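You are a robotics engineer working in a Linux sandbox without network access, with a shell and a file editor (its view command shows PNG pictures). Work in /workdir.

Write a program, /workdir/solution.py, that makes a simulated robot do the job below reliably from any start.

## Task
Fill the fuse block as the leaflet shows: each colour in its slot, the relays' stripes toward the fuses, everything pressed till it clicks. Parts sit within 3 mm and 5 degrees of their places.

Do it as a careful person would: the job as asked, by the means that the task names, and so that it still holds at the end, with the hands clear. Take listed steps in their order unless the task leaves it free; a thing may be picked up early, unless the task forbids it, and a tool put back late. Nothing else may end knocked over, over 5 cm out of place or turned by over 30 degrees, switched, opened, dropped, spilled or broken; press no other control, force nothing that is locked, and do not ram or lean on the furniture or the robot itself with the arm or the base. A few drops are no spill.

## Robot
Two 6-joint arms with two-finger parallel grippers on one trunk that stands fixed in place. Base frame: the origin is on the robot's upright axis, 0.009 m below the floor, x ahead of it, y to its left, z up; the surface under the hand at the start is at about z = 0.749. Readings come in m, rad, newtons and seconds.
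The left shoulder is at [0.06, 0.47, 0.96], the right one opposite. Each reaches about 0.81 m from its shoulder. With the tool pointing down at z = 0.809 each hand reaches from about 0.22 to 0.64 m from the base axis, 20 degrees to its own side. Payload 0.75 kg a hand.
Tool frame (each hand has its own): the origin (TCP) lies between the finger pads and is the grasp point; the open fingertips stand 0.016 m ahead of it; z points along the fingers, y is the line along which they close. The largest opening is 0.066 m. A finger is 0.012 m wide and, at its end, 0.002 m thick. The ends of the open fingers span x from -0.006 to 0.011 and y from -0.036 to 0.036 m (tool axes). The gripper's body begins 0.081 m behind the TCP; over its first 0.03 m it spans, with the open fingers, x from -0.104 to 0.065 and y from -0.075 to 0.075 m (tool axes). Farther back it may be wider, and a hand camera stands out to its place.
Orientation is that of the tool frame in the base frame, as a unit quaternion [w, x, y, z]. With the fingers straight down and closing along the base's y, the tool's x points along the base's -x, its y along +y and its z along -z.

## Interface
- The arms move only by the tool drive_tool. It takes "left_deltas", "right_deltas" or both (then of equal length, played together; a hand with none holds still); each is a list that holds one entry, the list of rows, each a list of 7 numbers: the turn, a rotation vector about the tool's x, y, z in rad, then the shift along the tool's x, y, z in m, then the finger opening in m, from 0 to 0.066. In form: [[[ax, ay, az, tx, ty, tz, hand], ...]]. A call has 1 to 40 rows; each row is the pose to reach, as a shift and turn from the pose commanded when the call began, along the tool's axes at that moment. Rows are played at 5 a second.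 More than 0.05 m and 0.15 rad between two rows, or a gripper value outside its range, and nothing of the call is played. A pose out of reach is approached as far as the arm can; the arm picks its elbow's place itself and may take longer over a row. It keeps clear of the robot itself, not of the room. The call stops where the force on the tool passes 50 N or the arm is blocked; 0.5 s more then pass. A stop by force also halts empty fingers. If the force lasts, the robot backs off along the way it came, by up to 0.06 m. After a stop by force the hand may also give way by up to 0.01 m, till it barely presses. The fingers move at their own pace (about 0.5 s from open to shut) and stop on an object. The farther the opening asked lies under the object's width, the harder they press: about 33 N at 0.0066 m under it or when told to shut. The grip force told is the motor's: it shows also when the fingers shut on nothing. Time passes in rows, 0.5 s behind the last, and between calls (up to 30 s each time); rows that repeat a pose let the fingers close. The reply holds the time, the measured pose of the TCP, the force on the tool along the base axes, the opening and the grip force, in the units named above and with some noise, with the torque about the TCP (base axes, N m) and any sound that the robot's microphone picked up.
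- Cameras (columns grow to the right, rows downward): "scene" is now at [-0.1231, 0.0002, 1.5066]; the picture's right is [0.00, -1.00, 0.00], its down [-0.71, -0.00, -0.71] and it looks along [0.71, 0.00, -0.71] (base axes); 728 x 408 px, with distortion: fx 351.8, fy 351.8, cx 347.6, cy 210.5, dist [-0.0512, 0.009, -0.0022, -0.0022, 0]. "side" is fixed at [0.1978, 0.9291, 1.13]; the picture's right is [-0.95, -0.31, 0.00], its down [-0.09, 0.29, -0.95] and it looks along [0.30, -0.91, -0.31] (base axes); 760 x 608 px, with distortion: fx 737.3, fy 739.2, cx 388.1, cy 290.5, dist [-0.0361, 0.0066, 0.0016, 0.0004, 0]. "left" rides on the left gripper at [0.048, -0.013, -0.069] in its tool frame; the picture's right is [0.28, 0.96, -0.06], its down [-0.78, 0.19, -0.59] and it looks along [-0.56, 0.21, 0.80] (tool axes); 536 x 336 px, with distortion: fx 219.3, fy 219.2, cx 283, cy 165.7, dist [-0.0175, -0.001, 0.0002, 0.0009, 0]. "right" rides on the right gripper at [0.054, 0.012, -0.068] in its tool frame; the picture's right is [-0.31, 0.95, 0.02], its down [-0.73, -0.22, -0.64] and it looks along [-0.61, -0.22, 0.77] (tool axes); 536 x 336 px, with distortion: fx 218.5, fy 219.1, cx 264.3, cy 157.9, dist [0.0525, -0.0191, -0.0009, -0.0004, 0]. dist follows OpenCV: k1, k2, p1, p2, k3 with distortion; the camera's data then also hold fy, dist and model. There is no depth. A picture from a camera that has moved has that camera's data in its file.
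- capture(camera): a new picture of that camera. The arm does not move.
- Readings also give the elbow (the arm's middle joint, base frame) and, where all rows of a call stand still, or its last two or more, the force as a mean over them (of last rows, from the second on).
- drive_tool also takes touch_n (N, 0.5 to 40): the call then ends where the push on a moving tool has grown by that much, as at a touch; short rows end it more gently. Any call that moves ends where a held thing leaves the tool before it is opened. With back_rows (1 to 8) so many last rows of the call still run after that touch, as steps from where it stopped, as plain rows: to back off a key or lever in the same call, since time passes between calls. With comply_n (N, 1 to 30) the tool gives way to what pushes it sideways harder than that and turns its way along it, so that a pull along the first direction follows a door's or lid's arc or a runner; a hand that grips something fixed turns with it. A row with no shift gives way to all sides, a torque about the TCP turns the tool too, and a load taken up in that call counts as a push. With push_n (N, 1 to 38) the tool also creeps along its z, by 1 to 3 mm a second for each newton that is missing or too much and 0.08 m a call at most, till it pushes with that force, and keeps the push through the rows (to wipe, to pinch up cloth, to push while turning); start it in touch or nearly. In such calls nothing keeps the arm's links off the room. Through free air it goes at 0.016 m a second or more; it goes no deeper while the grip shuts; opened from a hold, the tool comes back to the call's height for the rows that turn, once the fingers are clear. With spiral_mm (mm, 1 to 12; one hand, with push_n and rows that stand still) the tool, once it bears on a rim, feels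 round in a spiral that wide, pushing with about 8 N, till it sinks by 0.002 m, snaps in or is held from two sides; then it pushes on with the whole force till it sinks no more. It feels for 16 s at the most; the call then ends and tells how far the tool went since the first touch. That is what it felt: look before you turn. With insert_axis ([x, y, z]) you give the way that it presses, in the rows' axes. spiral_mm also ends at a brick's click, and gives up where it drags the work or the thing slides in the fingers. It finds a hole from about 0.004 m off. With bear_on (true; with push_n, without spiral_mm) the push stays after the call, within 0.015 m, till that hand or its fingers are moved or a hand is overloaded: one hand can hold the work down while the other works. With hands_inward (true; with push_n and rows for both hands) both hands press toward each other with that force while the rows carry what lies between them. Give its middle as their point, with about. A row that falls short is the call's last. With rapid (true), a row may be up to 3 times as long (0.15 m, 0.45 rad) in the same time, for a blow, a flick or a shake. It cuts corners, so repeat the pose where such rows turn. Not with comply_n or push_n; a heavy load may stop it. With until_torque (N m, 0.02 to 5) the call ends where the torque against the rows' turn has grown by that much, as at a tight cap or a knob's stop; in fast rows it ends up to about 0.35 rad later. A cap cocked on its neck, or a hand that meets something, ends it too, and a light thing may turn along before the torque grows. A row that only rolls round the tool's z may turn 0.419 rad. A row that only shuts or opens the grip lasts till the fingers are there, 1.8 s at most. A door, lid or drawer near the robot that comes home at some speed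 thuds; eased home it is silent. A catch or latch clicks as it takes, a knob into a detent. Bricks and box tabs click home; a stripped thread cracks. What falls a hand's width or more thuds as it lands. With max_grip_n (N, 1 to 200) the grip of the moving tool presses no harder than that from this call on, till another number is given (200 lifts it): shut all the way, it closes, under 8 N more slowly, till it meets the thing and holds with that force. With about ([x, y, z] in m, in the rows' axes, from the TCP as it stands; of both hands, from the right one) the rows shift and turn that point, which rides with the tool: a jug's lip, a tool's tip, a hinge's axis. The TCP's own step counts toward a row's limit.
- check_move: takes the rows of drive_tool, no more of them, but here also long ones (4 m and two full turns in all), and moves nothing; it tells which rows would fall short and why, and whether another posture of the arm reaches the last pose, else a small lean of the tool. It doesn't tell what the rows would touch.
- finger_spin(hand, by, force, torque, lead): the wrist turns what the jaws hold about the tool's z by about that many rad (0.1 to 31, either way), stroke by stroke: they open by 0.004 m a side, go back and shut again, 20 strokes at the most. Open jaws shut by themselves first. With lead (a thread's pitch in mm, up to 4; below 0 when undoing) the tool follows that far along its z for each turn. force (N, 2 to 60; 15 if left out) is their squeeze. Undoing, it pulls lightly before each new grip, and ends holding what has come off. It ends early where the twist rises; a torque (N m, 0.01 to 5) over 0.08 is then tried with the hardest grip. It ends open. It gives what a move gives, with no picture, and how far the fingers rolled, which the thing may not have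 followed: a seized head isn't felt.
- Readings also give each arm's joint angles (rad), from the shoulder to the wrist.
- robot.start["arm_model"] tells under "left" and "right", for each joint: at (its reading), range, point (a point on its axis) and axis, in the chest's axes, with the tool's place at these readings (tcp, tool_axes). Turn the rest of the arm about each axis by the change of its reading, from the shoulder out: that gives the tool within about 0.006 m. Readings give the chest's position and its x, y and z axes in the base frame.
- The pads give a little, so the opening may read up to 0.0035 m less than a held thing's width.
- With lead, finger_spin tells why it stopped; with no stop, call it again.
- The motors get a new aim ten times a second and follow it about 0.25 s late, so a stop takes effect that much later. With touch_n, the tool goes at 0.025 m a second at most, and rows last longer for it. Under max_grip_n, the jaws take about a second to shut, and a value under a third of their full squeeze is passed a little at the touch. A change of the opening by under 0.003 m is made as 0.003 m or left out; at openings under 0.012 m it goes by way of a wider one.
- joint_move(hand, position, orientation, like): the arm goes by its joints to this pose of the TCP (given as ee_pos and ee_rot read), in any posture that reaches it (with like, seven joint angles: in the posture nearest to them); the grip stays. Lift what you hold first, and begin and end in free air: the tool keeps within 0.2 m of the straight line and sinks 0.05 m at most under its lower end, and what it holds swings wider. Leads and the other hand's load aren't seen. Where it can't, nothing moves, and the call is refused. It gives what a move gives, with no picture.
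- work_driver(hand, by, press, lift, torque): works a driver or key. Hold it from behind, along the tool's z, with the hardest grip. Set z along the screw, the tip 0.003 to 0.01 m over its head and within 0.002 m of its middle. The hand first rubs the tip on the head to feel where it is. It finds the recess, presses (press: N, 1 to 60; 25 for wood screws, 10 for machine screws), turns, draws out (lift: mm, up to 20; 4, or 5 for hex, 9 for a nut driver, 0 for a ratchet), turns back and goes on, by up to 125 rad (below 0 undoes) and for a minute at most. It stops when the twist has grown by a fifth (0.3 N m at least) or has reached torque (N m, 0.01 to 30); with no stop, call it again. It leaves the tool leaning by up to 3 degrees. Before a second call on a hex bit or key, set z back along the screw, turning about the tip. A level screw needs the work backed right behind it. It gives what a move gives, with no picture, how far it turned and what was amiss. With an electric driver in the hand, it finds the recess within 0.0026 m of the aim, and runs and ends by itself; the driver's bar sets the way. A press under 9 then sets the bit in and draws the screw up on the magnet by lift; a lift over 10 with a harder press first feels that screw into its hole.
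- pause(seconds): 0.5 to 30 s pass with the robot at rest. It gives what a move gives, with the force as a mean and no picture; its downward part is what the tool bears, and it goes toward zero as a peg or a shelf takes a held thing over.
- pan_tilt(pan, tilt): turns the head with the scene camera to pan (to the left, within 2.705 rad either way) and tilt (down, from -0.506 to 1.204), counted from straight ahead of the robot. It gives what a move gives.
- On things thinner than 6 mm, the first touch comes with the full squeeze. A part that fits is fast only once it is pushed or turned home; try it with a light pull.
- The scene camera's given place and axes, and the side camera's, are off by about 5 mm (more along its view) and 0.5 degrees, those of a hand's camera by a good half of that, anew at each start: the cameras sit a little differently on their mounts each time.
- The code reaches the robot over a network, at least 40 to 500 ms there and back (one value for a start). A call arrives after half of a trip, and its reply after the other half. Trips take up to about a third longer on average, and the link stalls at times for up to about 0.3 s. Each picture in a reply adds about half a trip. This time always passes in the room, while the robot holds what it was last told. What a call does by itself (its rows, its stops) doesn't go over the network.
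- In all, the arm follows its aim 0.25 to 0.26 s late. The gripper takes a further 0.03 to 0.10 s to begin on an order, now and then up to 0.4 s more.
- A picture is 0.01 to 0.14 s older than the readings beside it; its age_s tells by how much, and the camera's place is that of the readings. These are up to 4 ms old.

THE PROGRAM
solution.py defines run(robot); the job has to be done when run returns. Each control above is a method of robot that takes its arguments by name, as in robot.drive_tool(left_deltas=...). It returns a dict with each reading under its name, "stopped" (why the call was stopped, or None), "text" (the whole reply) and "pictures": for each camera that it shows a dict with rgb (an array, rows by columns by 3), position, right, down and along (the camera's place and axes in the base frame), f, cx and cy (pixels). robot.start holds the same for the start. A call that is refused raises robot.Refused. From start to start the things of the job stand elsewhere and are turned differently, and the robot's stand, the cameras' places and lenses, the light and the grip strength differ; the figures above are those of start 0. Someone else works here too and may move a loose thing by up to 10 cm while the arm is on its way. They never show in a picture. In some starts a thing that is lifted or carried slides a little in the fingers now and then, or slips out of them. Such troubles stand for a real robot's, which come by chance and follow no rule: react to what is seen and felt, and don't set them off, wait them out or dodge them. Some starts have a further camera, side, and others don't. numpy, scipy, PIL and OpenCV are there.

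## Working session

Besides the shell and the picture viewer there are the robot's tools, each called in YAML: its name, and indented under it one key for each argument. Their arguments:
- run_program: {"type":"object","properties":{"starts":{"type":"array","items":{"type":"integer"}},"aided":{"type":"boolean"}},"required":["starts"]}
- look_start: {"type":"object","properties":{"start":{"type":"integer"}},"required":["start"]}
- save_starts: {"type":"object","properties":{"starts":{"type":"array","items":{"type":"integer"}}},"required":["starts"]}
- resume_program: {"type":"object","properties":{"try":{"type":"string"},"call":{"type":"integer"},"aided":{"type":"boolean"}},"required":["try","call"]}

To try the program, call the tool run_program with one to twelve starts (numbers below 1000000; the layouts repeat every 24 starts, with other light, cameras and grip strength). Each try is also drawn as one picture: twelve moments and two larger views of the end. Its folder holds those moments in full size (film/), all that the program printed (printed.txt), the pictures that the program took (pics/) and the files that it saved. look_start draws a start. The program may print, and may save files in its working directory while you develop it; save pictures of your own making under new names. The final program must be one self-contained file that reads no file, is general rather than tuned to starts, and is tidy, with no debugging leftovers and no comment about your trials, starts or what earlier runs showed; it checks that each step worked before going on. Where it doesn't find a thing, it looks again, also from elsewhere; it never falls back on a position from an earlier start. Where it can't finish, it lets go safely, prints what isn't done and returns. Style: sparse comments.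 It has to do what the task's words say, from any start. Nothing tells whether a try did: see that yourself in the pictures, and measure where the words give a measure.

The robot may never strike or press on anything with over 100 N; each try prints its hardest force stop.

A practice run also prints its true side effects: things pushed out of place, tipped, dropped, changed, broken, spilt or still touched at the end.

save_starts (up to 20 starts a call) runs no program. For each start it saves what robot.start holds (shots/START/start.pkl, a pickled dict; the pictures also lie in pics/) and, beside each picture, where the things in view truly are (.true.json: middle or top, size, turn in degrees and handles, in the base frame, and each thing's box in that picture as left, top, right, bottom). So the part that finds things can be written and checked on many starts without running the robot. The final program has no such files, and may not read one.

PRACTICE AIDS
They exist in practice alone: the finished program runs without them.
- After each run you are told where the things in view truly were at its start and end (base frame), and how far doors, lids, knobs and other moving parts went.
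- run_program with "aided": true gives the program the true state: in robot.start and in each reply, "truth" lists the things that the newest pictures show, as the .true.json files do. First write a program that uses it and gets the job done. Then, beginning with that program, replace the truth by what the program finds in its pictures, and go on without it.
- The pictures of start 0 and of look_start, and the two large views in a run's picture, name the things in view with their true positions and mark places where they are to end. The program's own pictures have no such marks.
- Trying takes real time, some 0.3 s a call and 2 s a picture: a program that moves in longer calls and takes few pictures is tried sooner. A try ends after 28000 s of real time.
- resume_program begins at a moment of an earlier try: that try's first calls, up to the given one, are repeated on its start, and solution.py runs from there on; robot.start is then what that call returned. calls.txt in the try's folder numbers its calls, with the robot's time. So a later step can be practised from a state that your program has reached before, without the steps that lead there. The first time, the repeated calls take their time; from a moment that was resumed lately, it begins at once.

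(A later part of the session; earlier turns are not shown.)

```bash
cd /workdir && cat src/10_geometry.py src/15_shapes.py src/30_block.py
```

```text
"""Fills the fuse block as its leaflet shows."""
import collections
import contextlib
import copy
import functools
import itertools

import cv2
import numpy as np
from numpy.linalg import inv
from PIL import Image, ImageDraw, ImageFont
from scipy import ndimage
from scipy.optimize import least_squares, linear_sum_assignment
from scipy.spatial import ConvexHull
from scipy.spatial.transform import Rotation

UP = np.array([0., 0., 1.])
DEG = np.pi / 180
MM = 0.001
AREA = np.array([[0.18, -0.66], [0.84, 0.66]])


# ---------------------------------------------------------------- geometry

def spin(axis, angle):
    i, j = (axis + 1) % 3, (axis + 2) % 3
    R = np.zeros(np.shape(angle) + (3, 3))
    R[..., axis, axis] = 1
    R[..., i, i] = R[..., j, j] = np.cos(angle)
    R[..., j, i], R[..., i, j] = np.sin(angle), -np.sin(angle)
    return R


rot_x, rot_y, rot_z = (functools.partial(spin, axis) for axis in range(3))


def rot(vector):
    return cv2.Rodrigues(np.array(vector, float))[0]


def turn_of(R):
    return Rotation.from_matrix(R).as_rotvec()


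def pose(R=np.eye(3), p=(0, 0, 0)):
    T = np.zeros(np.broadcast_shapes(np.shape(R)[:-2], np.shape(p)[:-1]) + (4, 4))
    T[..., :3, :3], T[..., :3, 3], T[..., 3, 3] = R, p, 1
    return T


def nudge(x):
    return pose(rot(x[3:6]), x[:3])


def gap(A, B):
    """The nudge that takes pose A to pose B."""
    D = inv(A) @ B
    return np.r_[D[:3, 3], turn_of(D[:3, :3])]


def shifted(T, by):
    return pose(T[..., :3, :3], T[..., :3, 3] + by)


def apply(T, points):
    offset = T[..., :3, 3] if np.ndim(points) == 1 else T[..., None, :3, 3]
    return np.asarray(points) @ T[..., :3, :3].swapaxes(-1, -2) + offset


def norm(v):
    return np.linalg.norm(v, axis=-1)


def unit(v):
    return v / (norm(v)[..., None] + 1e-12)


def wrap(a):
    return (a + np.pi) % (2 * np.pi) - np.pi


def heading(v):
    return np.arctan2(v[..., 1], v[..., 0])


def ramp(x, low, high):
    return np.clip((x - low) / (high - low), 0, 1)


def grid(*axes):
    return np.stack(np.meshgrid(*axes, indexing="ij"), -1).reshape(-1, len(axes))


def box(centre, half):
    return grid((-1, 1), (-1, 1), (-1, 1)) * half + centre


def jacobian(f, n, step=1e-5):
    f0 = f(np.zeros(n))
    return f0, np.stack([(f(e) - f0) / step for e in np.eye(n) * step], -1)


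class View:
    """A picture with its camera's lens and pose."""
    _rays = {}

    def __init__(self, picture):
        self.rgb = np.ascontiguousarray(picture["rgb"])
        self.size = self.rgb.shape[:2]
        self.f = np.array([picture["f"], picture.get("fy", picture["f"])])
        self.c = np.array([picture["cx"], picture["cy"]]) - 0.5
        self.dist = np.array(picture.get("dist", np.zeros(5)), float)
        u, _, v = np.linalg.svd(np.array([picture["right"], picture["down"], picture["along"]]).T)
        self.given = pose(u @ v, picture["position"])
        self.T = self.given
        self.hidden = np.zeros(self.size, np.uint8)
        self.grey, self.paints = np.full(3, 128.), None

    def project(self, points, T=None):
        T = self.T if T is None else T
        c = (np.asarray(points) - T[:3, 3]) @ T[:3, :3]
        z = np.maximum(c[..., 2], 2e-3)
        x, y = c[..., 0] / z, c[..., 1] / z
        k1, k2, p1, p2 = self.dist[:4]
        r = np.minimum(x * x + y * y, 3.5)
        xs, ys = np.clip(x, -2, 2), np.clip(y, -2, 2)
        g = 1 + k1 * r + k2 * r * r
        return np.stack([x * g + 2 * p1 * xs * ys + p2 * (r + 2 * xs * xs),
                         y * g + p1 * (r + 2 * ys * ys) + 2 * p2 * xs * ys], -1) * self.f + self.c

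    def ray(self, pixels):
        """Directions in the camera's axes."""
        n = (np.asarray(pixels, float) - self.c) / self.f
        n = cv2.undistortPointsIter(n.reshape(-1, 1, 2), np.eye(3), self.dist, None, None,
                                    (3, 20, 1e-8)).reshape(n.shape)
        return np.concatenate([n, np.ones(n.shape[:-1] + (1,))], -1)

    def fine_rays(self):
        key = (*self.f, *self.c)
        if key not in self._rays:
            v, u = (np.mgrid[:2 * self.size[0], :2 * self.size[1]] - 0.5) / 2
            self._rays[key] = self.ray(np.stack([u, v], -1)).astype(np.float32)
        return self._rays[key]

    def at_height(self, pixels, z):
        d = self.ray(pixels) @ self.T[:3, :3].T
        return self.T[:3, 3] + d * ((z - self.T[2, 3]) / d[..., 2:])

    def cover(self, mask, points, T=None, value=1):
        """Paints the outline of a convex body."""
        T = self.T if T is None else T
        if ((points - T[:3, 3]) @ T[:3, 2]).max() > 0.005:
            hull = cv2.convexHull(np.clip(self.project(points, T), -3e4, 3e4).astype(np.float32))
            cv2.fillConvexPoly(mask, np.round(hull * 8).astype(np.int32), value, shift=3)

    def shows(self, pixels):
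        return sample(self.hidden, pixels, 1, cv2.INTER_NEAREST) == 0

    def depth(self, points):
        return (points - self.T[:3, 3]) @ self.T[:3, 2]

    def placed(self, T):
        view = copy.copy(self)
        view.T = T
        return view

    def around(self, point, half=0.05):
        """The part of the picture round a point."""
        reach = 1.3 * half * self.f[0] / max(self.depth(point), 0.04)
        (u0, v0), (u1, v1) = np.clip(np.clip(self.project(point), 0, self.size[::-1]) + [[-reach], [reach]], 0, None).astype(int)
        view = copy.copy(self)
        view.rgb, view.hidden, view.paints = (image[v0:v1, u0:u1].copy() for image in (self.rgb, self.hidden, self.paints))
        view.size, view.c = view.rgb.shape[:2], self.c - [u0, v0]
        for name in ("hsv", "lab", "edges"):
            vars(view).pop(name, None)
        return view

    def hsv(self):
        """Hue (degrees), saturation and brightness, all against the block's grey."""
        balanced = cv2.GaussianBlur(self.rgb.astype(np.float32), (0, 0), 0.7) / self.grey
        return cv2.cvtColor(np.minimum(balanced, 255 / self.grey.max()).astype(np.float32), cv2.COLOR_RGB2HSV)

    def lab(self):
        soft = cv2.GaussianBlur(self.rgb.astype(np.float32) / 255, (0, 0), 0.6)
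        return cv2.cvtColor(soft, cv2.COLOR_RGB2Lab)

    def edges(self):
        """How near each pixel is to an edge, for each of eight directions."""
        gx, gy = (cv2.Sobel(self.lab, cv2.CV_32F, *d, scale=1 / 8) for d in ((1, 0), (0, 1)))
        angles = np.arange(8, dtype=np.float32) * np.pi / 8
        slopes = [norm(gx * np.cos(a) + gy * np.sin(a)) for a in angles]
        maps = []
        for i, (a, s) in enumerate(zip(angles, slopes)):
            near = [cv2.warpAffine(s, np.float32([[1, 0, k * np.cos(a)], [0, 1, k * np.sin(a)]]), self.size[::-1])
                    for k in (-1, 1, -3, 3)]
            crest = (s >= near[0]) & (s >= near[1]) & (s > 2 * slopes[i - 4]) & (self.hidden == 0)
            strength = ramp(s - np.minimum(near[2], near[3]), 0.7, 3) * crest
            maps.append(np.minimum(1, 3.8 * cv2.GaussianBlur(strength, (0, 0), 1.5)))
        return (np.where(self.hidden, 0.3, maps) * 255).astype(np.uint8)


def sample(image, pixels, outside=None, mode=cv2.INTER_LINEAR):
    pixels = np.asarray(pixels, np.float32)
    flat = pixels.reshape(-1, 2)
    n = len(flat)
    rows = np.pad(flat, ((0, -n % 256), (0, 0))).reshape(-1, 256, 2)
    border = cv2.BORDER_REPLICATE if outside is None else cv2.BORDER_CONSTANT
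    out = cv2.remap(image, rows, None, mode, borderMode=border, borderValue=outside or 0)
    return out.reshape((-1,) + image.shape[2:])[:n].reshape(pixels.shape[:-1] + image.shape[2:])


# ---------------------------------------------------------------- fitting shapes to pictures

class Shape:
    """Convex solids, as points along their edges; the first solid may hide the others."""

    def __init__(self, solids, spacing):
        self.solids = solids
        self.corners = np.concatenate(solids)
        self.planes = np.unique(ConvexHull(solids[0]).equations.round(6), axis=0)
        rows = []
        for k, corners in enumerate(solids):
            hull = ConvexHull(corners)
            for f, g in ((f, g) for f, others in enumerate(hull.neighbors) for g in others if f < g):
                normals = hull.equations[[f, g], :3]
                if normals[0] @ normals[1] < 0.9999:
                    a, b = corners[np.intersect1d(hull.simplices[f], hull.simplices[g])]
                    n = round(norm(b - a) / spacing)
                    rows += [(a + (b - a) * (i + 0.5) / n, unit(b - a), normals, k) for i in range(n)]
        self.points, self.along, self.normals, self.solid = (np.array(column) for column in zip(*rows))
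        self.sharp = (self.normals[:, 0] * self.normals[:, 1]).sum(1) < 0.8

    def weights(self, eye):
        """How well each edge point shows from these places in the shape's frame."""
        sight = unit(eye[..., None, :] - self.points)
        facing = np.einsum("...ni,nji->...nj", sight, self.normals)
        least = facing.min(-1)
        weight = np.where(least <= 0, facing.max(-1) > 0, 0.4 * self.sharp * ramp(least, 0.15, 0.4) * (self.solid == 0))
        rest = self.solid > 0
        speed = sight[..., rest, :] @ self.planes[:, :3].T + 1e-12
        time = -(self.points[rest] @ self.planes[:, :3].T + self.planes[:, 3] - 0.0003) / speed
        enter, leave = np.where(speed < 0, time, 0).max(-1, initial=0), np.where(speed > 0, time, 9).min(-1, initial=9)
        weight[..., rest] *= enter > leave
        return weight

    def boxes(self, T):
        return [(T @ pose(p=(s.max(0) + s.min(0)) / 2), np.ptp(s, axis=0) / 2) for s in self.solids]


def slab(x, y, z):
    """A box from its limits in millimetres; a single number stands for limits to both sides."""
    return grid(*((-a, a) if np.isscalar(a) else a for a in (x, y, z))) * MM


def drum(radius, z, sides=24):
    a, z = grid(np.arange(sides) * 2 * np.pi / sides, z).T
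    return np.c_[radius * np.cos(a), radius * np.sin(a), z] * MM


def in_sight(points, eye, boxes):
    clear = np.ones(np.broadcast_shapes(np.shape(points), np.shape(eye))[:-1], bool)
    for T, half in boxes:
        a = (points - T[:3, 3]) @ T[:3, :3]
        d = (eye - points) @ T[:3, :3] + 1e-12
        near, far = (-np.sign(d) * half - a) / d, (np.sign(d) * half - a) / d
        clear &= np.maximum(near.max(-1), 0.002 / norm(d)) > np.minimum(far.min(-1), 1)
    return clear


def outline(shape, view, T):
    """The edge points' pixels, normals and weights in a picture."""
    pixels = view.project(apply(T, shape.points))
    along = view.project(apply(T, shape.points + shape.along * MM)) - pixels
    length = norm(along) * view.depth(T[..., None, :3, 3]) / view.f[0] / MM
    return pixels, unit(along[..., ::-1] * [1, -1]), shape.weights(apply(inv(T), view.T[:3, 3])) * np.clip(length, 0, 1)


def rate(shape, views, poses, shifts=np.zeros((1, 3))):
    """How much of the outline lies near edges, for each pose and each small shift of it."""
    total = 0
    for view in views:
        pixels, normals, weight = outline(shape, view, poses)
        keep = np.arange(len(poses))[:, None], np.argsort(-weight, 1)[:, :max(1, (weight > 0.2).sum(1).max())]
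        pixels, normals, weight = pixels[keep].astype(np.float32), normals[keep], weight[keep].astype(np.float32)
        centre = poses[:, None, :3, 3]
        moves = (view.project(centre + shifts) - view.project(centre) + 0.5).astype(np.float32)
        h, w = view.size
        u, v = (np.clip(pixels[:, None, :, i] + moves[:, :, None, i], 0, n - 1).astype(np.int32) for i, n in enumerate((w, h)))
        layer = np.round(heading(normals) * 8 / np.pi).astype(np.int32) % 8
        near = view.edges.ravel()[(layer[:, None] * h + v) * w + u]
        total = total + (near @ weight[..., None])[..., 0] / (weight.sum(1, keepdims=True) + 1)
    return total / 255 / len(views)


def find_edges(view, pixels, normals, reach):
    """How far along its normal each point's edge lies, and how clear it is."""
    steps = np.arange(-reach - 3, reach + 3.1, 0.5)
    across = pixels[:, None] + normals[:, None] * steps[:, None]
    aside = normals[:, None, ::-1] * [1, -1]
    colour = sample(view.lab, np.array([across - aside, across, across + aside])).mean(0)
    slope = norm(colour[:, 2:] - colour[:, :-2])
    left, s, right = slope[:, 4:-6], slope[:, 5:-5], slope[:, 6:-4]
    height = (s - np.minimum(slope[:, :-10], slope[:, 10:])) * (s >= left) * (s >= right)
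    steps = steps[6:-6]
    best = np.arange(len(pixels)), (np.sqrt(np.clip(height, 0, 12)) * np.exp(-0.7 * (steps / reach) ** 2)).argmax(1)
    between = (right - left)[best] / np.maximum((2 * s - left - right)[best], 1e-3) / 4
    return steps[best[1]] + np.clip(between, -0.25, 0.25), ramp(height[best], 0.6, 2.5)


def refine(shape, views, T, spread, boxes=(), reaches=(4, 3, 2, 2), play=0.0007):
    """Pulls a pose onto the edges in the pictures; returns it with the share of its outline that was found.

    Each picture may slip by the play, and blur may make the shape seem a little larger or smaller.
    """
    prior, swell, slips = T, 0, np.zeros((len(views), 2))
    scales = np.array([v.f[0] / max(v.depth(T[:3, 3]), 0.02) for v in views])
    stiffness = np.r_[spread, MM / np.ptp(shape.corners), np.repeat(play * scales, 2)] ** -2.0
    clear = [in_sight(apply(T, shape.points), v.T[:3, 3], boxes) for v in views]
    for reach in reaches:
        A = np.diag(stiffness)
        b = stiffness * np.r_[prior[:3, 3] - T[:3, 3], turn_of(prior[:3, :3] @ T[:3, :3].T), -swell, -slips.ravel()]
        found, total = 0, 3
        for k, view in enumerate(views):
            pixels, normals, weight = outline(shape, view, T @ pose(np.eye(3) * (1 + swell)))
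            use = (weight > 0.1) & clear[k] & view.shows(pixels)
            if not use.any():
                continue
            normals, weight, points = normals[use], weight[use], apply(T, shape.points[use])
            miss, strength = find_edges(view, pixels[use] + slips[k], normals, reach)
            c, lever = (points - view.T[:3, 3]) @ view.T[:3, :3], points - T[:3, 3]
            pull = np.c_[normals, -(normals * c[:, :2]).sum(1) / c[:, 2]] @ view.T[:3, :3].T * view.f[0] / c[:, 2:]
            J = np.zeros((len(points), len(b)))
            J[:, :7], J[:, 7 + 2 * k:9 + 2 * k] = np.c_[pull, np.cross(lever, pull), (lever * pull).sum(1)], normals
            trust = weight * strength / (1 + (miss / (0.35 * reach)) ** 2) / 0.5 ** 2
            A, b = A + J.T * trust @ J, b + J.T @ (trust * miss)
            found, total = found + weight * strength @ np.exp(-0.5 * miss ** 2), total + weight.sum()
        x = np.linalg.solve(A, b)
        T, swell, slips = pose(rot(x[3:6]) @ T[:3, :3], T[:3, 3] + x[:3]), swell + x[6], slips + x[7:].reshape(-1, 2)
    return T, found / total


def find_pattern(image, pattern, turns):
    """Where and at which turn a pattern correlates best with an image: score, pixel, turn."""
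    n = int(norm(np.array(pattern.shape))) | 1
    image = cv2.copyMakeBorder(image, *[n // 2] * 4, cv2.BORDER_CONSTANT)
    centre = (np.array(pattern.shape[::-1]) - 1) / 2
    results = []
    for turn in turns:
        R = rot_z(turn)[:2, :2]
        turned = cv2.warpAffine(pattern, np.c_[R, n // 2 - R @ centre], (n, n))
        _, score, _, pixel = cv2.minMaxLoc(cv2.matchTemplate(image, turned, cv2.TM_CCORR))
        results.append((score, pixel, turn))
    return max(results)


def ground_points(z, step):
    xs, ys = (np.arange(a, b, step) for a, b in AREA.T)
    return grid([z], ys, xs)[:, ::-1].reshape(len(ys), len(xs), 3)


def ground_plan(view, image, z, step):
    """An image of a view, redrawn on a level over the work area, and where that is seen."""
    points = ground_points(z, step)
    pixels = view.project(points)
    return sample(image, pixels), view.shows(pixels) & (view.depth(points) > 0.02)


# ---------------------------------------------------------------- the block

BLOCK_HEIGHT, STUD_HEIGHT = 0.0505, 0.017
BLOCK = Shape([slab(140.5, 67, (-50.5, 0)), slab(150, 75, (-50.5, -46.5))], 0.01)
SEATS = np.array([((c - 2.5) * 0.045, y, 0) for y in (0.0411, -0.0052, -0.0411) for c in range(6)])
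LABELS = "FAN HORN PUMP START LAMPS FLASH 60A 30A 40A 20A 50A 30A 20A 50A 20A 60A 40A".split()
BARE_TOP = grid((-90, -45, 0, 45, 90), (-60, -50, -40, -25, -5, 10, 40, 60), [0]) * MM
PRINT_STEP = 0.00025
PRINT_CORNER = np.array([-0.15, -0.075])


def draw_print():
    """The print on the block's top, and its patches (x, y, half width, half height)."""
    X, Y = np.meshgrid(*(np.arange(c, -c, PRINT_STEP) for c in PRINT_CORNER))
    shade, patches = np.full(X.shape, 0.4, np.float32), []
    font = ImageFont.load_default(60)

    def paint(x, y, w, h, grey):
        a = np.clip((w / 2 - abs(X - x)) / PRINT_STEP + 0.5, 0, 1) * np.clip((h / 2 - abs(Y - y)) / PRINT_STEP + 0.5, 0, 1)
        shade[:] += a * (grey - shade)

    for i, ((x, y, _), label) in enumerate(zip(SEATS, LABELS)):
        w, h = (0.0313, 0.0313) if i < 6 else (0.0323, 0.0123)
        paint(x, y, w, h, 0.7)
        paint(x, y, w - 0.0012, h - 0.0012, 0.56)
        if i < 5:
            slots = [(0, 8.7, 7.2, 2.2), (-8.3, 1, 2.2, 7.2), (8.3, 1, 2.2, 7.2), (0, -7.9, 2.2, 7.2)]
        elif i == 5:
            slots = [(-5.9, 0, 2.2, 7.2), (5.9, 0, 2.2, 7.2)]
        else:
            slots = [(-7.9, 0, 9.4, 2.2), (7.9, 0, 9.4, 2.2)]
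        for a, b, sw, sh in np.array(slots) / 1000:
            paint(x + a, y + b, sw + 0.002, sh + 0.002, 0.62)
            paint(x + a, y + b, sw, sh, 0.25)
        patches.append((x, y, w / 2 + 0.003, h / 2 + 0.0015))

        width = (0.0176, 0.0256, 0.026, 0.0292, 0.029, 0.0284, 0.0156)[min(i, 6)]
        centre = np.array([x - 0.0004 * (i > 5), y - h / 2 - 0.0055])
        canvas = Image.new("L", (300, 90))
        ImageDraw.Draw(canvas).text((10, 5), label, 255, font, stroke_width=2)
        size = round(width / PRINT_STEP), round(0.0062 / PRINT_STEP)
        word = cv2.resize(np.array(canvas.crop(canvas.getbbox())), size, interpolation=cv2.INTER_AREA)[::-1]
        u, v = np.round((centre - PRINT_CORNER) / PRINT_STEP - (np.array(size) - 1) / 2).astype(int)
        shade[v:v + size[1], u:u + size[0]] += 0.42 / 255 * word
        patches.append((centre[0], centre[1] - 0.0003, width / 2 + 0.003, 0.0048))
    return shade, np.array(patches)


PRINT, PATCHES = draw_print()


def peak(score):
    """The highest point of a score map, between its cells, or None at its rim."""
    v, u = np.unravel_index(score.argmax(), score.shape)
    if not (0 < v < score.shape[0] - 1 and 0 < u < score.shape[1] - 1):
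        return None
    n = score[v - 1:v + 2, u - 1:u + 2].astype(float)
    twist = (n[2, 2] + n[0, 0] - n[0, 2] - n[2, 0]) / 4
    curve = -np.array([[n[1, 0] + n[1, 2] - 2 * n[1, 1], twist], [twist, n[0, 1] + n[2, 1] - 2 * n[1, 1]]])
    if np.linalg.eigvalsh(curve)[0] < 1e-3:
        return None
    return np.array([u, v]) + np.clip(np.linalg.solve(curve, [n[1, 2] - n[1, 0], n[2, 1] - n[0, 1]]) / 2, -1, 1)


def match_print(view, T, bodies, reach):
    """Finds the print's patches near where a camera at T (block frame) would see them: points, pixels, doubts."""
    d = view.fine_rays() @ T[:3, :3].T.astype(np.float32)
    where = (T[:2, 3] - PRINT_CORNER - T[2, 3] * d[..., :2] / np.minimum(d[..., 2:], -1e-3)) / PRINT_STEP
    soft = cv2.GaussianBlur(PRINT, (0, 0), max(0.5, T[2, 3] / view.f[0] / PRINT_STEP / 4))
    drawn = cv2.remap(soft, where.astype(np.float32), None, cv2.INTER_LINEAR, borderMode=cv2.BORDER_REPLICATE)
    drawn = cv2.GaussianBlur(cv2.resize(drawn, view.size[::-1], interpolation=cv2.INTER_AREA), (0, 0), 0.8)
    grey = cv2.GaussianBlur(view.rgb.astype(np.float32).mean(2), (0, 0), 0.5)
    grey = cv2.copyMakeBorder(grey, *[reach] * 4, cv2.BORDER_REPLICATE)
    hidden = view.hidden.copy()
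    for body in bodies:
        view.cover(hidden, body, T)
    hidden[[0, -1]] = hidden[:, [0, -1]] = 1
    clear = 1 - cv2.dilate(hidden, np.ones((5, 5), np.uint8))
    found = []
    for x, y, a, b in PATCHES:
        corners = np.array([[x - a, y - b, 0], [x + a, y - b, 0], [x + a, y + b, 0], [x - a, y + b, 0]])
        if ((corners - T[:3, 3]) @ T[:3, 2]).min() < 0.01:
            continue
        mask = np.zeros(view.size, np.uint8)
        view.cover(mask, corners, T)
        mask &= clear
        if cv2.countNonZero(mask) < max(40, 0.55 * cv2.contourArea(view.project(corners, T).astype(np.float32))):
            continue
        u, v, w, h = cv2.boundingRect(mask)
        score = cv2.matchTemplate(grey[v:v + h + 2 * reach, u:u + w + 2 * reach], drawn[v:v + h, u:u + w],
                                  cv2.TM_CCOEFF_NORMED, mask=mask[v:v + h, u:u + w].astype(np.float32))
        score = np.nan_to_num(score, posinf=0, neginf=0)
        score[score > 1.001] = 0
        best = peak(score)
        if best is not None and score.max() > 0.6:
            found.append((x, y, 0, *(view.project([x, y, 0], T) + best - reach), np.interp(score.max(), [0.6, 0.8], [0.6, 0.25])))
    return np.split(np.array(found).reshape(-1, 6), [3, 5], 1)


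def track_block(view, guess, bodies, reaches):
    """The camera's pose in the block's frame, how sure it is, and the number of patches that agree."""
    T = guess
    for reach in reaches:
        points, pixels, doubts = match_print(view, T, bodies, reach)
        flow = pixels - view.project(points, T)
        alike = norm(flow[:, None] - flow) < 8
        if alike.sum(1).max(initial=0) < 3:
            return None, None, 0
        weights = alike[(alike @ doubts ** -1).argmax(), :, None] / doubts

        def misses(x):
            return np.r_[((view.project(points, T @ nudge(x)) - pixels) * weights).ravel(),
                         gap(guess, T @ nudge(x)) / ([0.03] * 3 + [0.1] * 3)]

        fit = least_squares(misses, np.zeros(6), loss="cauchy", f_scale=reach / 2, x_scale=[0.001] * 3 + [0.01] * 3)
        T = T @ nudge(fit.x)
    good = norm(view.project(points, T) - pixels) < 0.7
    if good.sum() < 3:
        return None, None, 0
    J = jacobian(lambda x: (view.project(points, T @ nudge(x)) * weights)[good].ravel(), 6)[1]
    return T, np.linalg.inv(J.T @ J + np.eye(6)), good.sum()
```

```bash
cd /workdir && cat src/40_rig.py src/60_plan.py
```

```text
# ---------------------------------------------------------------- the robot in its room

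LEAFLET = Shape([slab(210, 148.5, (-2, 0)), slab((73, 196), (-115, -57), (0.4, 0.5))], 0.012)
LEAFLET_PANEL = LEAFLET.solids[1].mean(0)
LEAFLET_SLOPE, LEAFLET_HEIGHT = 60 * DEG, 0.136
EASEL = Shape([slab(212, 152, (-12, 2)), slab(150, 150, (-120, 0))], 0.1)
PANELS = {(-135, 36): 1, (0, 36): 0.5, (135, 36): 0.5, (-135, -92): 0.5, (0, -84): 1, (135, -86): 1}
SUPPORT_GIVE, STANDING = 0.0025, [0.01, 0.01, 0.001, 1e-4, 1e-4, 0.1]
TOOL_TURNS = np.concatenate([tool_turn(*(grid(np.arange(0, 360, 15), np.arange(0, 81, 10)) * DEG).T, on_top)
                             for on_top in (True, False)])


def unmoved(A, B):
    return norm(A[:2, 3] - B[:2, 3]) < 0.012 and abs(A[:3, 0] @ B[:3, 0]) > np.cos(4 * DEG)


class Rig:
    """The arms, the cameras and what stands around them, with one filter over all their errors."""

    def __init__(self, robot):
        self.robot = robot
        self.arms = [Arm(robot, "left"), Arm(robot, "right")]
        n = len(ARM_SPREAD)
        # The block's place and turn, then the errors of the scene camera and of each arm.
        self.state = np.r_[0, 0, 0.74 + BLOCK_HEIGHT, np.zeros(7 + 2 * n)]
        self.doubt = np.diag(np.r_[0, 0, 0.015, 0, [0.005, 0.005, 0.01] + [0.01] * 3, ARM_SPREAD, ARM_SPREAD] ** 2)
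        self.share = {arm: slice(10 + i * n, 10 + (i + 1) * n) for i, arm in enumerate(self.arms)}
        for arm in self.arms:
            arm.error = self.state[self.share[arm]]
        self.leaflet, self.trays, self.parts, self.seated = None, [], [], {}
        self.greys = collections.defaultdict(list)

    @property
    def table(self):
        return self.state[2] - BLOCK_HEIGHT

    def block(self, state=None):
        state = self.state if state is None else state
        return pose(rot_z(state[3]), state[:3])

    def camera(self, view, state=None):
        state = self.state if state is None else state
        if view.arm is None:
            return view.given @ nudge(state[4:10])
        error = state[self.share[view.arm]]
        return view.arm.tool(view.q, error) @ view.arm.eye(error)

    def snap(self, arm=None):
        name = arm.name if arm else "scene"
        view = View(self.robot.capture(camera=name)["pictures"][name])
        if arm:
            arm.q = arm.joints(view.given @ inv(arm.mount))
        view.arm, view.q = arm, arm and arm.q
        view.T, view.grey = self.camera(view), np.median(self.greys[arm] or [view.grey], 0)
        if arm:
            for side, i in itertools.product((1, -1), range(len(FINGER) - 1)):
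                view.cover(view.hidden, (finger_points(FINGER[i:i + 2, 0]) + [0, arm.width / 2, 0]) * [1, side, 1], arm.eye())
            view.hidden = cv2.dilate(view.hidden, np.ones((5, 5), np.uint8))
        return view

    def learn(self, misses, noise, gate=np.inf):
        """A Kalman step on misses(state), which should be zero; False if they are too unlikely."""
        state = self.state.copy()
        for _ in range(2):
            r, H = jacobian(lambda x: misses(state + x), len(state))
            r = r + H @ (self.state - state)
            spread = H @ self.doubt @ H.T + noise
            gain = np.linalg.solve(spread, H @ self.doubt).T
            state = self.state - gain @ r
        self.surprise = r @ np.linalg.solve(spread, r)
        if self.surprise > gate:
            return False
        self.state[:] = state
        self.doubt -= gain @ H @ self.doubt
        self.doubt = (self.doubt + self.doubt.T) / 2
        return True

    def unsettle_block(self, by):
        self.doubt[[0, 1, 3], [0, 1, 3]] += np.array([by, by, 6 * by]) ** 2

    def see_block(self, view, held=(), guesses=()):
        """Measures the block's print in a view, where it is thought to be or at the guesses; returns the patches found."""
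        seated = [apply(T, kind.shape.solids[0]) for kind, T in self.seated.values()]
        blocks, reaches = [self.block()] * 2 + list(guesses), [(5, 3)] + [(20, 5, 3) if view.arm else (4, 3)] * (1 + len(guesses))
        bodies = [seated + [apply(inv(block), body) for body in held] for block in blocks]
        tracks = [track_block(view, inv(block) @ view.T, *rest) for block, *rest in zip(blocks, bodies, reaches)]
        (T, noise, count), block = max(zip(tracks, blocks), key=lambda track: track[0][2])
        self.unsettle_block(0.0002)
        if count:
            count *= self.learn_block(view, T, noise, block if count >= 7 and len(guesses) else None)
        elif not len(guesses):
            points, pixels, _ = match_print(view, inv(block) @ view.T, bodies[0], 5)
            if len(points) > 1:
                count = len(points) * self.learn(
                    lambda state: (view.project(apply(self.block(state), points), self.camera(view, state)) - pixels).ravel(),
                    0.4 * np.eye(pixels.size), 3 * pixels.size)
        view.T = self.camera(view)
        if count > (12 if view.arm else 6) and not self.seated and not held:
            pixels = view.project(apply(self.block(), BARE_TOP))
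            self.greys[view.arm].append(np.median(sample(view.rgb, pixels)[view.shows(pixels)], 0))
        return count

    def learn_block(self, view, T, noise, elsewhere):
        """Takes in a camera's pose in the block's frame; the block may have moved only if a new place is given."""
        def misses(state):
            return gap(self.block(state) @ T, self.camera(view, state))

        noise = noise + np.diag([0.0003] * 3 + [0.0015] * 3) ** 2
        if self.learn(misses, noise, 35):
            return True
        if elsewhere is None:
            return False
        before = self.state.copy(), self.doubt.copy()
        self.state[[0, 1, 3]] = *elsewhere[:2, 3], heading(elsewhere[:3, 0])
        self.unsettle_block(0.03)
        if self.learn(misses, noise, 60):
            return True
        self.state[:], self.doubt = before
        return False

    def scan_block(self, view):
        """Like see_block, for a block that may be some centimetres off, or the other way round while it is empty."""
        around = pose(HALF_TURNS[:1 if self.trays else 2, None], grid((-0.03, 0, 0.03), (-0.03, 0, 0.03), [0]))
        return self.see_block(view, guesses=self.block() @ around.reshape(-1, 4, 4))

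    def search_block(self, view, centre, reach, turns):
        """Finds the block in an overview by its outline and its dull top."""
        tiles = grid(*[np.arange(-reach, reach + MM, 0.06)] * 2, turns)
        poses = pose(rot_z(tiles[:, 2]), np.insert(tiles[:, :2] + centre, 2, self.state[2], 1))
        shifts = grid(np.arange(-30, 30, 5), np.arange(-30, 30, 5), [0]) * MM
        scores = np.concatenate([rate(BLOCK, [view], chunk, shifts) for chunk in np.array_split(poses, len(poses) // 50)])
        fits = []
        for T in shifted(poses, shifts[scores.argmax(1)])[np.argsort(-scores.max(1))[:30]]:
            T, share = refine(BLOCK, [view], T, STANDING)
            _, a, b = sample(view.lab, view.project(apply(T, grid(range(-135, 136, 10), range(-60, 61, 10), [0]) * MM))).T
            free = in_sight(apply(T, SEATS) * 2 - view.T[:3, 3], view.T[:3, 3], LEAFLET.boxes(self.leaflet)).mean()
            fits.append((share * free * ramp(np.mean(np.hypot(a, b) < 12), -0.5, 1) + 0.06 * unmoved(T, self.block()), T))
        share, T = max(fits, key=lambda fit: fit[0])
        note("outline", round(share, 2), mm(gap(self.block(), T)))
        if share > 0.3 and not unmoved(T, self.block()):
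            self.state[[0, 1, 3]] = *T[:2, 3], heading(T[:3, 0])
            self.unsettle_block(0.02)
        return share > 0.3

    def search_leaflet(self, view):
        """Finds the leaflet by its six panels, then by its outline."""
        points = grid(np.arange(-204, 205, 12), np.arange(-140, 141, 14), [0]) * MM
        pattern = -sum(shade * (abs(points[:, :2] / MM - centre) < [57, 29]).all(1) for centre, shade in PANELS.items())
        pattern = unit(pattern - pattern.mean())
        light = cv2.GaussianBlur(view.lab[..., 0], (0, 0), 2)
        tries = grid(np.arange(0.55, 0.95, 0.025), np.arange(-0.45, 0.46, 0.025), np.arange(-140, -39, 10) * DEG)
        for size in (1, 0.4, 0):
            poses = pose(rot_z(tries[:, 2]) @ rot_x(LEAFLET_SLOPE), np.insert(tries[:, :2], 2, self.table + LEAFLET_HEIGHT, 1))
            seen = sample(light, view.project(apply(poses, points)))
            score = unit(seen - seen.mean(1, keepdims=True)) @ pattern
            tries = tries[score.argmax()] + grid(*[range(-3, 4)] * 3) * [0.008, 0.008, 0.05] * size
        note("leaflet", score.max())
        if score.max() > 0.55:
            self.leaflet = refine(LEAFLET, [view], poses[score.argmax()], [0.02, 0.02, 0.004, 0.01, 0.02, 0.1])[0]
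        return self.leaflet is not None

    def fit_standing(self, shape, T, views, turns):
        """Fits a big thing that stands on the table near T to the views that show most of it."""
        points = apply(T, shape.points)
        views = sorted(views, key=lambda view: -np.mean(view.shows(view.project(points)) & (view.depth(points) > 0.03)))[:4]
        poses = pose(rot_z(turns * DEG) @ T[:3, :3], T[:3, 3])
        shifts = grid(np.arange(-30, 31, 3), np.arange(-30, 31, 3), [0]) * MM
        i, j = divmod(np.concatenate([rate(shape, views, U[None], shifts) for U in poses]).argmax(), len(shifts))
        return refine(shape, views, shifted(poses[i], shifts[j]), STANDING, boxes=BLOCK.boxes(self.block()))

    def fit_leaflet(self, views):
        T = pose(rot_z(heading(self.leaflet[:3, 0])) @ rot_x(LEAFLET_SLOPE), [*self.leaflet[:2, 3], self.table + LEAFLET_HEIGHT])
        self.leaflet, share = self.fit_standing(LEAFLET, T, views, np.arange(-8, 9))
        note("leaflet", round(share, 2), mm(gap(T, self.leaflet)))

    def fixtures(self, give=0.0):
        """Boxes round everything but the loose parts."""
        boxes = [(pose(p=[0, 0, 0.78]), np.array([0.2, 0.62, 0.06])), (pose(p=[1.04, 0, 0.9]), np.array([0.2, 1, 0.15]))]
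        boxes += BLOCK.boxes(self.block())
        for shape, T in self.trays:
            boxes += shape.boxes(shifted(T, -UP * give))[:1] + shape.boxes(T)[1:]
        for kind, T in self.seated.values():
            boxes += kind.shape.boxes(self.block() @ T)[:1]
        boxes.append((self.block() @ pose(p=SEATS[-1]), np.array([0.003, 0.003, STUD_HEIGHT])))
        if self.leaflet is not None:
            boxes += EASEL.boxes(self.leaflet)
        return boxes

    def obstacles(self, but=None):
        return self.fixtures(SUPPORT_GIVE) + [b for part in self.parts if part is not but for b in part.kind.shape.boxes(part.T)]

    def clearance(self, balls, boxes, floor=None, enough=0.03):
        """The least distance of each set of balls from the boxes and the table."""
        centres, radii = balls
        shape = centres.shape[:-2]
        centres = centres.reshape((-1,) + centres.shape[-2:]).astype(np.float32)
        room = np.minimum((centres[..., 2] - radii).min(-1) - (self.table if floor is None else floor), enough)
        low, high = ([centres[..., i] + side * np.float32(radii + enough) for i in range(3)] for side in (-1, 1))
        for T, half in boxes:
            span = abs(T[:3, :3]) @ half
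            near = np.ones(centres.shape[:2], bool)
            for i in range(3):
                near &= (low[i] < float(T[i, 3] + span[i])) & (high[i] > float(T[i, 3] - span[i]))
            row, ball = np.nonzero(near)
            out = abs((centres[row, ball] - T[:3, 3]) @ T[:3, :3]) - half
            np.minimum.at(room, row, norm(np.maximum(out, 0)) + np.minimum(out.max(-1), 0) - radii[ball])
        return room.reshape(shape)

    def go(self, arm, q):
        """Swings an arm to a posture, as high over things as it takes."""
        boxes, ways = self.obstacles(), []
        held = apply(arm.hold.T, arm.hold.kind.shape.corners) if arm.hold else ()
        lifts = np.array([(0, 0, 0), (0, -0.12, 0.03), (0, -0.25, 0.1), (0, -0.45, 0.22), (0, -0.75, 0.45), (0, -1.1, 0.7)])
        for a, b in sorted(itertools.product(np.pad(lifts, ((0, 0), (0, 3))), repeat=2), key=lambda ab: -ab[0][1] - ab[1][1]):
            knots = np.array([arm.q, arm.q + a, q + b, q])
            path = np.concatenate([np.linspace(u, v, n) for u, v, n in zip(knots, knots[1:], (6, 40, 6))])
            balls = arm.body(path, max(arm.width, arm.grip), held)
            room = self.clearance(balls, boxes, self.table + 0.035)
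            start, end = (room[i] + 0.15 * norm(balls[0] - balls[0][i]).max(-1) - 0.004 for i in (0, -1))
            ways.append(((room - np.minimum(0.025, np.minimum(start, end))).min(), knots))
            if ways[-1][0] >= 0:
                break
        if max(way[0] for way in ways) < -0.005:
            note("    tight way", mm(max(way[0] for way in ways)))
        arm.swing(max(ways, key=lambda way: way[0])[1][1:], 0.7 if arm.hold else 1)

    def use(self, arm):
        """Parks every arm but this one."""
        for other in self.arms:
            if other is not arm and not other.parked:
                self.go(other, np.array([-0.35, -0.35, 1.85, 0, 1.3, other.q[5]]))
            other.parked = other is not arm

    def viewpoints(self, arm, target, distance, raised=0.15):
        """Postures whose camera sees a point, a little above the picture's middle, and the directions it is seen from."""
        eye = arm.eye()
        T = pose(TOOL_TURNS, target - TOOL_TURNS @ apply(eye, unit(np.array([0, -raised, 1])) * distance))
        q, places = arm.solve(T), apply(T, eye[:3, 3])
        good = (arm.slack(q) > 0.06) & in_sight(target + UP * 0.004, places, self.fixtures())
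        good[good] = self.clearance(arm.body(q[good], OPEN), self.obstacles(), self.table + (0.01 if self.trays else 0.04)) > 0.012
        return q[good], unit(places[good] - target)

    def look(self, arm, q):
        self.use(arm)
        if not arm.hold:
            arm.grip = OPEN
        self.go(arm, q)
        return self.snap(arm)

    def look_at(self, arm, target, distance, side=UP):
        """A view of a point from about this side, or None."""
        q, sight = self.viewpoints(arm, target, distance, 0.4)
        return self.look(arm, q[np.argmin(norm(sight - unit(side)) + 0.15 * abs(q - arm.q).max(1))]) if len(q) else None

    def nearest_arm(self, point):
        return min(self.arms, key=lambda arm: norm(point - arm.shoulder))

    def overview(self, pan=0.0):
        self.use(None)
        self.robot.pan_tilt(pan=pan, tilt=0.9)
        self.robot.pause(seconds=0.5)
        return self.snap()

    def locate_block(self):
        for pan in (0, 0.3, -0.3):
            view = self.overview(pan)
            if (self.search_leaflet(view) and self.search_block(view, AREA.mean(0), 0.24, np.arange(0, 180, 3) * DEG)
                    and self.see_block(view, guesses=self.block() @ pose(HALF_TURNS[1:]))):
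                return
        raise Trouble("the block or the leaflet was not found")

    def calibrate(self, arm):
        """Learns an arm's errors from the block's print, seen in postures that differ widely."""
        done, good = [], 0
        for distance in (0.2, 0.17, 0.15, 0.17, 0.14, 0.19) * 2:
            q, sight = self.viewpoints(arm, self.state[:3] - [0, 0.04 * arm.side, 0], distance, 0.3)
            if len(q) and good < 6:
                variety = norm((q[:, None] - done)[..., 3:] * [1, 1.5, 0.35]).min(1) if done else sight[:, 2]
                done.append(q[np.argmax(variety - 0.15 * abs(q - arm.q).max(1) - 10 * np.maximum(0, 0.75 - sight[:, 2]))])
                view = self.look(arm, done[-1])
                count = good > 1 and self.see_block(view) or self.scan_block(view)
                good += count > 5
                note("calibrate", arm.name, count, round(self.surprise, 1))
        if good < 3:
            raise Trouble(f"the {arm.name} hand's camera does not find the block")

    def relocate_block(self, arm):
        """Finds the block again, from above it and if need be from the head."""
        for distance in (0.2, 0.23, 0.18):
            view = self.look_at(arm, self.state[:3], distance)
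            if view and self.scan_block(view):
                return
            self.search_block(self.overview(), self.state[:2], 0.12, self.state[3] + np.arange(-36, 37, 3) * DEG)
        raise Trouble("the block was lost from sight")


# ---------------------------------------------------------------- choosing grips and stopovers

PAD = np.array([(x, 0, z) for x, z in grid(np.arange(-9, 10), np.arange(3.5, 16)) if abs(x - 0.5) < 10.6 - 0.32 * z]) * MM
SLANTS = np.array([0, 10, 20, 28, 34, 38, 41, 44, 47, 50, 54, 60, 70, 80, 90, 100, 110, 120, 128, 135, 142, 160, 180])
PLAIN_SLANTS = 0, 20, 38, 44, 50, 70, 90, 110, 135
STOPOVER, AWKWARD, HOPELESS = 4, 12, 30
PICK_GAPS, SEAT_GAP, SEAT_LEAN = (0.006, 0.013), (0.004,), 11 * DEG
# The tool's poses in a part's frame; the plain ones are a few that stand for all.
Grips = collections.namedtuple("Grips", "poses width cost firm plain")
Take = collections.namedtuple("Take", "cost arm approach opening grip width firm askew")


def pinch(frame, face, width, across, along, firm=True, slants=SLANTS):
    """Grips that close along a frame's y on two faces."""
    slants, offsets = np.r_[slants, -slants[1:]], grid(across, [0], along) * MM
    turns = np.concatenate([tool_turn(0, slants * DEG, on_top) for on_top in (True, False)])[:, None]
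    poses = pose(turns, offsets - turns @ PAD_MIDDLE).reshape(-1, 4, 4)
    pad = apply(poses, PAD)[..., ::2]
    touch = ramp((face - abs(pad)).min(-1), -0.5 * MM, 0.5 * MM)
    middle = (pad * touch[..., None]).sum(1) / (touch.sum(1, keepdims=True) + 1e-6)
    cost = 2.5 * (1 - touch.sum(1) / touch.sum(1).max()) + 120 * abs(middle[:, 0]) + 50 * abs(middle[:, 1] + 0.002 * firm)
    plain = np.outer(np.tile(np.isin(abs(slants), PLAIN_SLANTS), 2), np.arange(len(offsets)) == norm(offsets).argmin())
    return Grips(frame @ poses, np.full(len(cost), width), cost + 3 * (not firm), np.full(len(cost), firm), plain.ravel())


@functools.cache
def grips_of(kind):
    """Every way to hold a kind of part: by its sides, or less firmly between its top and the blades' tips."""
    x, y, z = kind.half
    endways, length = pose(rot_x(np.pi / 2), -UP * kind.travel / 2), 2 * z + kind.travel
    if kind is FUSE:
        sets = [pinch(pose(rot_z(np.pi / 2)), (y, z), 2 * x, np.arange(-4, 4.1, 1), (-4, -1, 2, 5)),
                pinch(pose(), (x, z), 2 * y, [0], (-1, 2, 5))]
        sets += [pinch(endways @ pose(rot_y(flip), [side, 0, 0]), (0.004, 0.002), length, (-2, 0, 2), np.arange(1, 5),
                       False, SLANTS[:10]) for side in (-0.007, 0.007) for flip in (0, np.pi)]
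    elif kind is RELAY:
        sets = [pinch(pose(rot_z(a)), (x, z), 2 * y, (-8, -4, 0, 4, 8), (-1, 3, 7)) for a in (0, np.pi / 2)]
    else:
        sets = [pinch(pose(rot_z(a)), (0.003, z), 2 * y, (-3, 0, 3), (0.1 * z / MM, 0.5 * z / MM))
                for a in np.arange(0, 180, 15) * DEG]
    if kind in (RELAY, CAN):
        sets += [pinch(endways @ pose(rot_y(a)), (0.009, 0.009), length, (-3, 0, 3), (-4,), False, SLANTS[:11])
                 for a in np.arange(4) * np.pi / 2]
    return Grips(*map(np.concatenate, zip(*sets)))


def grips_askew(part):
    """Grips from all round, however they meet the faces; they only serve to shift a part as it lies."""
    sets = []
    for yaw in np.arange(0, 180, 7.5) * DEG:
        frame = inv(part.T) @ pose(rot_z(yaw), part.T[:3, 3])
        x, y, z = apply(inv(frame), part.kind.shape.points).T
        y = y[abs(x) < 0.008]
        sets.append(pinch(frame @ pose(p=[0, (y.max() + y.min()) / 2, 0]), (0.008, z.max()), np.ptp(y), (-3, 0, 3),
                          z.max() / MM * np.array([0, 0.3, 0.6]), False, np.arange(0, 58, 4)))
    grips = Grips(*map(np.concatenate, zip(*sets)))
    return grips._replace(cost=grips.cost + 2)


def effort(rig, arm, T, width, boxes, lean, gaps, pushing=False):
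    """What it costs to have the tool at these poses, leaning by up to `lean` if it must: costs, poses, openings."""
    cost, opening = np.full(len(T), np.inf), width + gaps[0]
    T, angle = arm.lean_to_reach(T)
    i = np.flatnonzero((angle <= lean) & (T[:, 2, 2] < -0.5))
    q = arm.solve(T[i])
    slack = np.minimum(arm.slack(q), arm.slack(arm.solve(shifted(T[i], UP * 0.03))))
    i, q, slack = i[slack > 0.01], q[slack > 0.01], slack[slack > 0.01]
    room = 1
    for play in gaps * (len(i) > 0):
        span = np.minimum(width[i] * (1 + np.sin(angle[i])) + play, OPEN)
        room = np.minimum(room, rig.clearance(arm.body(q, span), boxes, rig.table - SUPPORT_GIVE, 0.008))
        price = np.interp(room, [-0.003, 0, 0.003, 0.008], [15, 2.5, 0.2, 0], np.inf) + 150 * (gaps[-1] - play)
        price += 15 * angle[i] + ramp(slack, 0.15, 0.01) + 2.5 * pushing * ramp(arm.strength(q), 35, 10)
        opening[i], cost[i] = np.where(price < cost[i], span, opening[i]), np.minimum(price, cost[i])
    return cost, T, opening


def resting(kind):
    """The turns in which a part can be set down, and the risk of each."""
    sides = {FUSE: (0, 180), RELAY: (0, 90, 180, 270), CAN: range(0, 360, 30), CAP: ()}[kind]
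    faces = [(rot_x(np.pi / 2) @ rot_z(roll * DEG), 0) for roll in sides] + [(np.eye(3), 6 * (kind is RELAY))] * (kind in (RELAY, CAP))
    yaws = np.arange(0, 360, 30 if kind.round else 20) * DEG
    return np.concatenate([rot_z(yaws) @ R for R, _ in faces]), np.repeat([risk for _, risk in faces], len(yaws))


def homes_of(seat):
    return pose(p=SEATS[seat] + UP * SOCKETS[seat].half[2]) @ SOCKETS[seat].same


class Route:
    """The ways into a seat once the earlier ones are filled, straight or by way of a free spot on the table."""

    def __init__(self, rig, seat, earlier=()):
        self.rig, self.kind, self.seat, self.grips = rig, SOCKETS[seat], seat, grips_of(SOCKETS[seat])
        self.homes, self.takes = homes_of(seat), {}
        self.neighbours = [SOCKETS[other].body.boxes(rig.block() @ homes_of(other)[0])[0] for other in earlier]
        self.finish = {arm: self.seating(arm, self.grips).min(0) + self.grips.cost for arm in rig.arms}

    def efforts(self, arm, places, grips, wanted, lean=0.0, gaps=(0.012,), but=None):
        """The cost of each wanted pair of a place of the part and a grip."""
        down = places[:, 2, :3] @ grips.poses[:, :3, 2].T < -0.5
        i, j = np.nonzero(wanted & down)
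        cost, boxes = np.full(down.shape, np.inf), self.rig.obstacles(but) + self.neighbours
        for k in np.array_split(np.arange(len(i)), len(i) // 700 + 1):
            T = places[i[k]] @ grips.poses[j[k]]
            cost[i[k], j[k]] = effort(self.rig, arm, T, grips.width[j[k]], boxes, lean, gaps, gaps is SEAT_GAP)[0]
        return cost

    def seating(self, arm, grips):
        cost = self.efforts(arm, self.rig.block() @ self.homes, grips, grips.firm & (grips.cost < 2.5), SEAT_LEAN, SEAT_GAP)
        return cost + 1.5 * (1 - unit(apply(grips.poses, arm.eye()[:3, 3]))[:, 2])

    def stopovers(self):
        """Poses on the table and what the rest of the way costs from each."""
        rig, grips = self.rig, self.grips
        spots = grid(np.arange(0.27, 0.46, 0.01), np.arange(-0.2, 0.21, 0.01), [rig.table + 0.01])
        room = rig.clearance((spots[:, None], np.zeros(1)), rig.obstacles(), 0, 0.065)
        spot = spots[np.argmax(6 * room - np.max([norm(spots - arm.shoulder) for arm in rig.arms], 0))]
        turns, risk = resting(self.kind)
        places = pose(turns, spot)
        places[:, 2, 3] = rig.table - (turns[:, 2] @ self.kind.shape.corners.T).min(1)
        onward = HOPELESS + np.random.rand(len(places))
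        for arm, finish in self.finish.items():
            cost = self.efforts(arm, places, grips, self.promising(places, grips, finish)) + finish
            onward = np.minimum(onward, cost.min(1))
        moves = np.hstack([(self.efforts(arm, places, grips, grips.plain) + grips.cost / 2)[:, grips.plain] for arm in rig.arms])
        for _ in range(3):
            onward = np.minimum(onward, (moves + (moves.T + onward + risk + STOPOVER).min(1)).min(1))
        return places, onward + risk + STOPOVER

    def promising(self, places, grips, cost):
        """For each place, some of the cheaper grips that keep the fingertips off the table."""
        tips = apply(grips.poses, finger_points(FINGER[:1, 0]))
        fit = (np.einsum("pi,gti->pgt", places[:, 2, :3], tips).min(2) + places[:, 2, 3:] > self.rig.table) & np.isfinite(cost)
        fit &= places[:, 2, :3] @ grips.poses[:, :3, 2].T < -0.6
        return fit & (np.where(fit, cost, np.inf).argsort(1).argsort(1) < 15000 // len(places))

    def stopovers_for(self, part, askew):
        places, onward = self.stopovers
        alike = places[:, 2, :3] @ part.T[2, :3]
        return places, onward + 100 * askew * (alike.max() - alike)

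    def best_take(self, part, askew):
        grips = grips_askew(part) if askew else self.grips
        lean, options = (20 if self.kind is RELAY and not askew else 7) * DEG, []
        takes = {arm: self.efforts(arm, part.T[None], grips, True, lean, PICK_GAPS, part)[0] for arm in self.rig.arms}
        for arm, take in takes.items():
            take += sum(2 * ramp(norm((grips.poses - failed)[:, :3, :3]).max(1), 0.3, 0) for failed in part.failed)
            options.append((take + (np.inf if askew else self.finish[arm]), arm))
        if min(cost.min() for cost, _ in options) > min((take + grips.cost).min() for take in takes.values()) + STOPOVER:
            places, onward = self.stopovers_for(part, askew)
            best = np.argsort(onward)[:60]
            for arm, take in takes.items():
                put = self.efforts(arm, places[best], grips, self.promising(places[best], grips, take + grips.cost))
                options.append(((put + onward[best, None]).min(0) + take + grips.cost, arm))
        cost, arm = min(options, key=lambda option: option[0].min())
        i = cost.argmin()
        _, T, opening = effort(self.rig, arm, part.T @ grips.poses[[i]], grips.width[[i]], self.rig.obstacles(part), lean, PICK_GAPS)
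        return Take(cost[i], arm, inv(part.T) @ T[0], opening[0], grips.poses[i], grips.width[i], grips.firm[i], askew)

    def start(self, part):
        """The best way to take a part."""
        if part not in self.takes:
            takes = [self.best_take(part, False)]
            if takes[0].cost > AWKWARD:
                takes.append(self.best_take(part, True))
            self.takes[part] = min(takes, key=lambda take: take.cost)
        return self.takes[part]

    def hindrance(self, part):
        """The loose part that is most in the way of taking this one, or None."""
        rig, others = self.rig, [other for other in self.rig.parts if other is not part]
        cost, parts, rig.parts = self.start(part).cost, rig.parts, [part]
        take = min((self.best_take(part, askew) for askew in (False, True)), key=lambda take: take.cost)
        rig.parts = parts
        if take.cost + 2 * STOPOVER < cost:
            balls = take.arm.body(take.arm.solve(part.T @ take.approach), take.opening)
            return min(others, key=lambda other: rig.clearance(balls, other.kind.shape.boxes(other.T), 0))
        return None

    def destination(self, hold, seat_allowed):
        """Where a held part goes next: its home in the block's frame, or else a pose on the table."""
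        grip = Grips(*(np.array([value]) for value in (inv(hold.T), hold.take.width, 0, hold.take.firm and seat_allowed, True)))
        seating = self.seating(hold.arm, grip)[:, 0]
        if seating.min() > STOPOVER:
            places, onward = self.stopovers_for(hold.part, hold.take.askew)
            put = self.efforts(hold.arm, shifted(places, UP * 0.002), grip, True, 3 * DEG)[:, 0] + onward
            if put.min() < seating.min():
                return None, places[put.argmin()]
        return self.homes[seating.argmin()] if np.isfinite(seating.min()) else None, None
```

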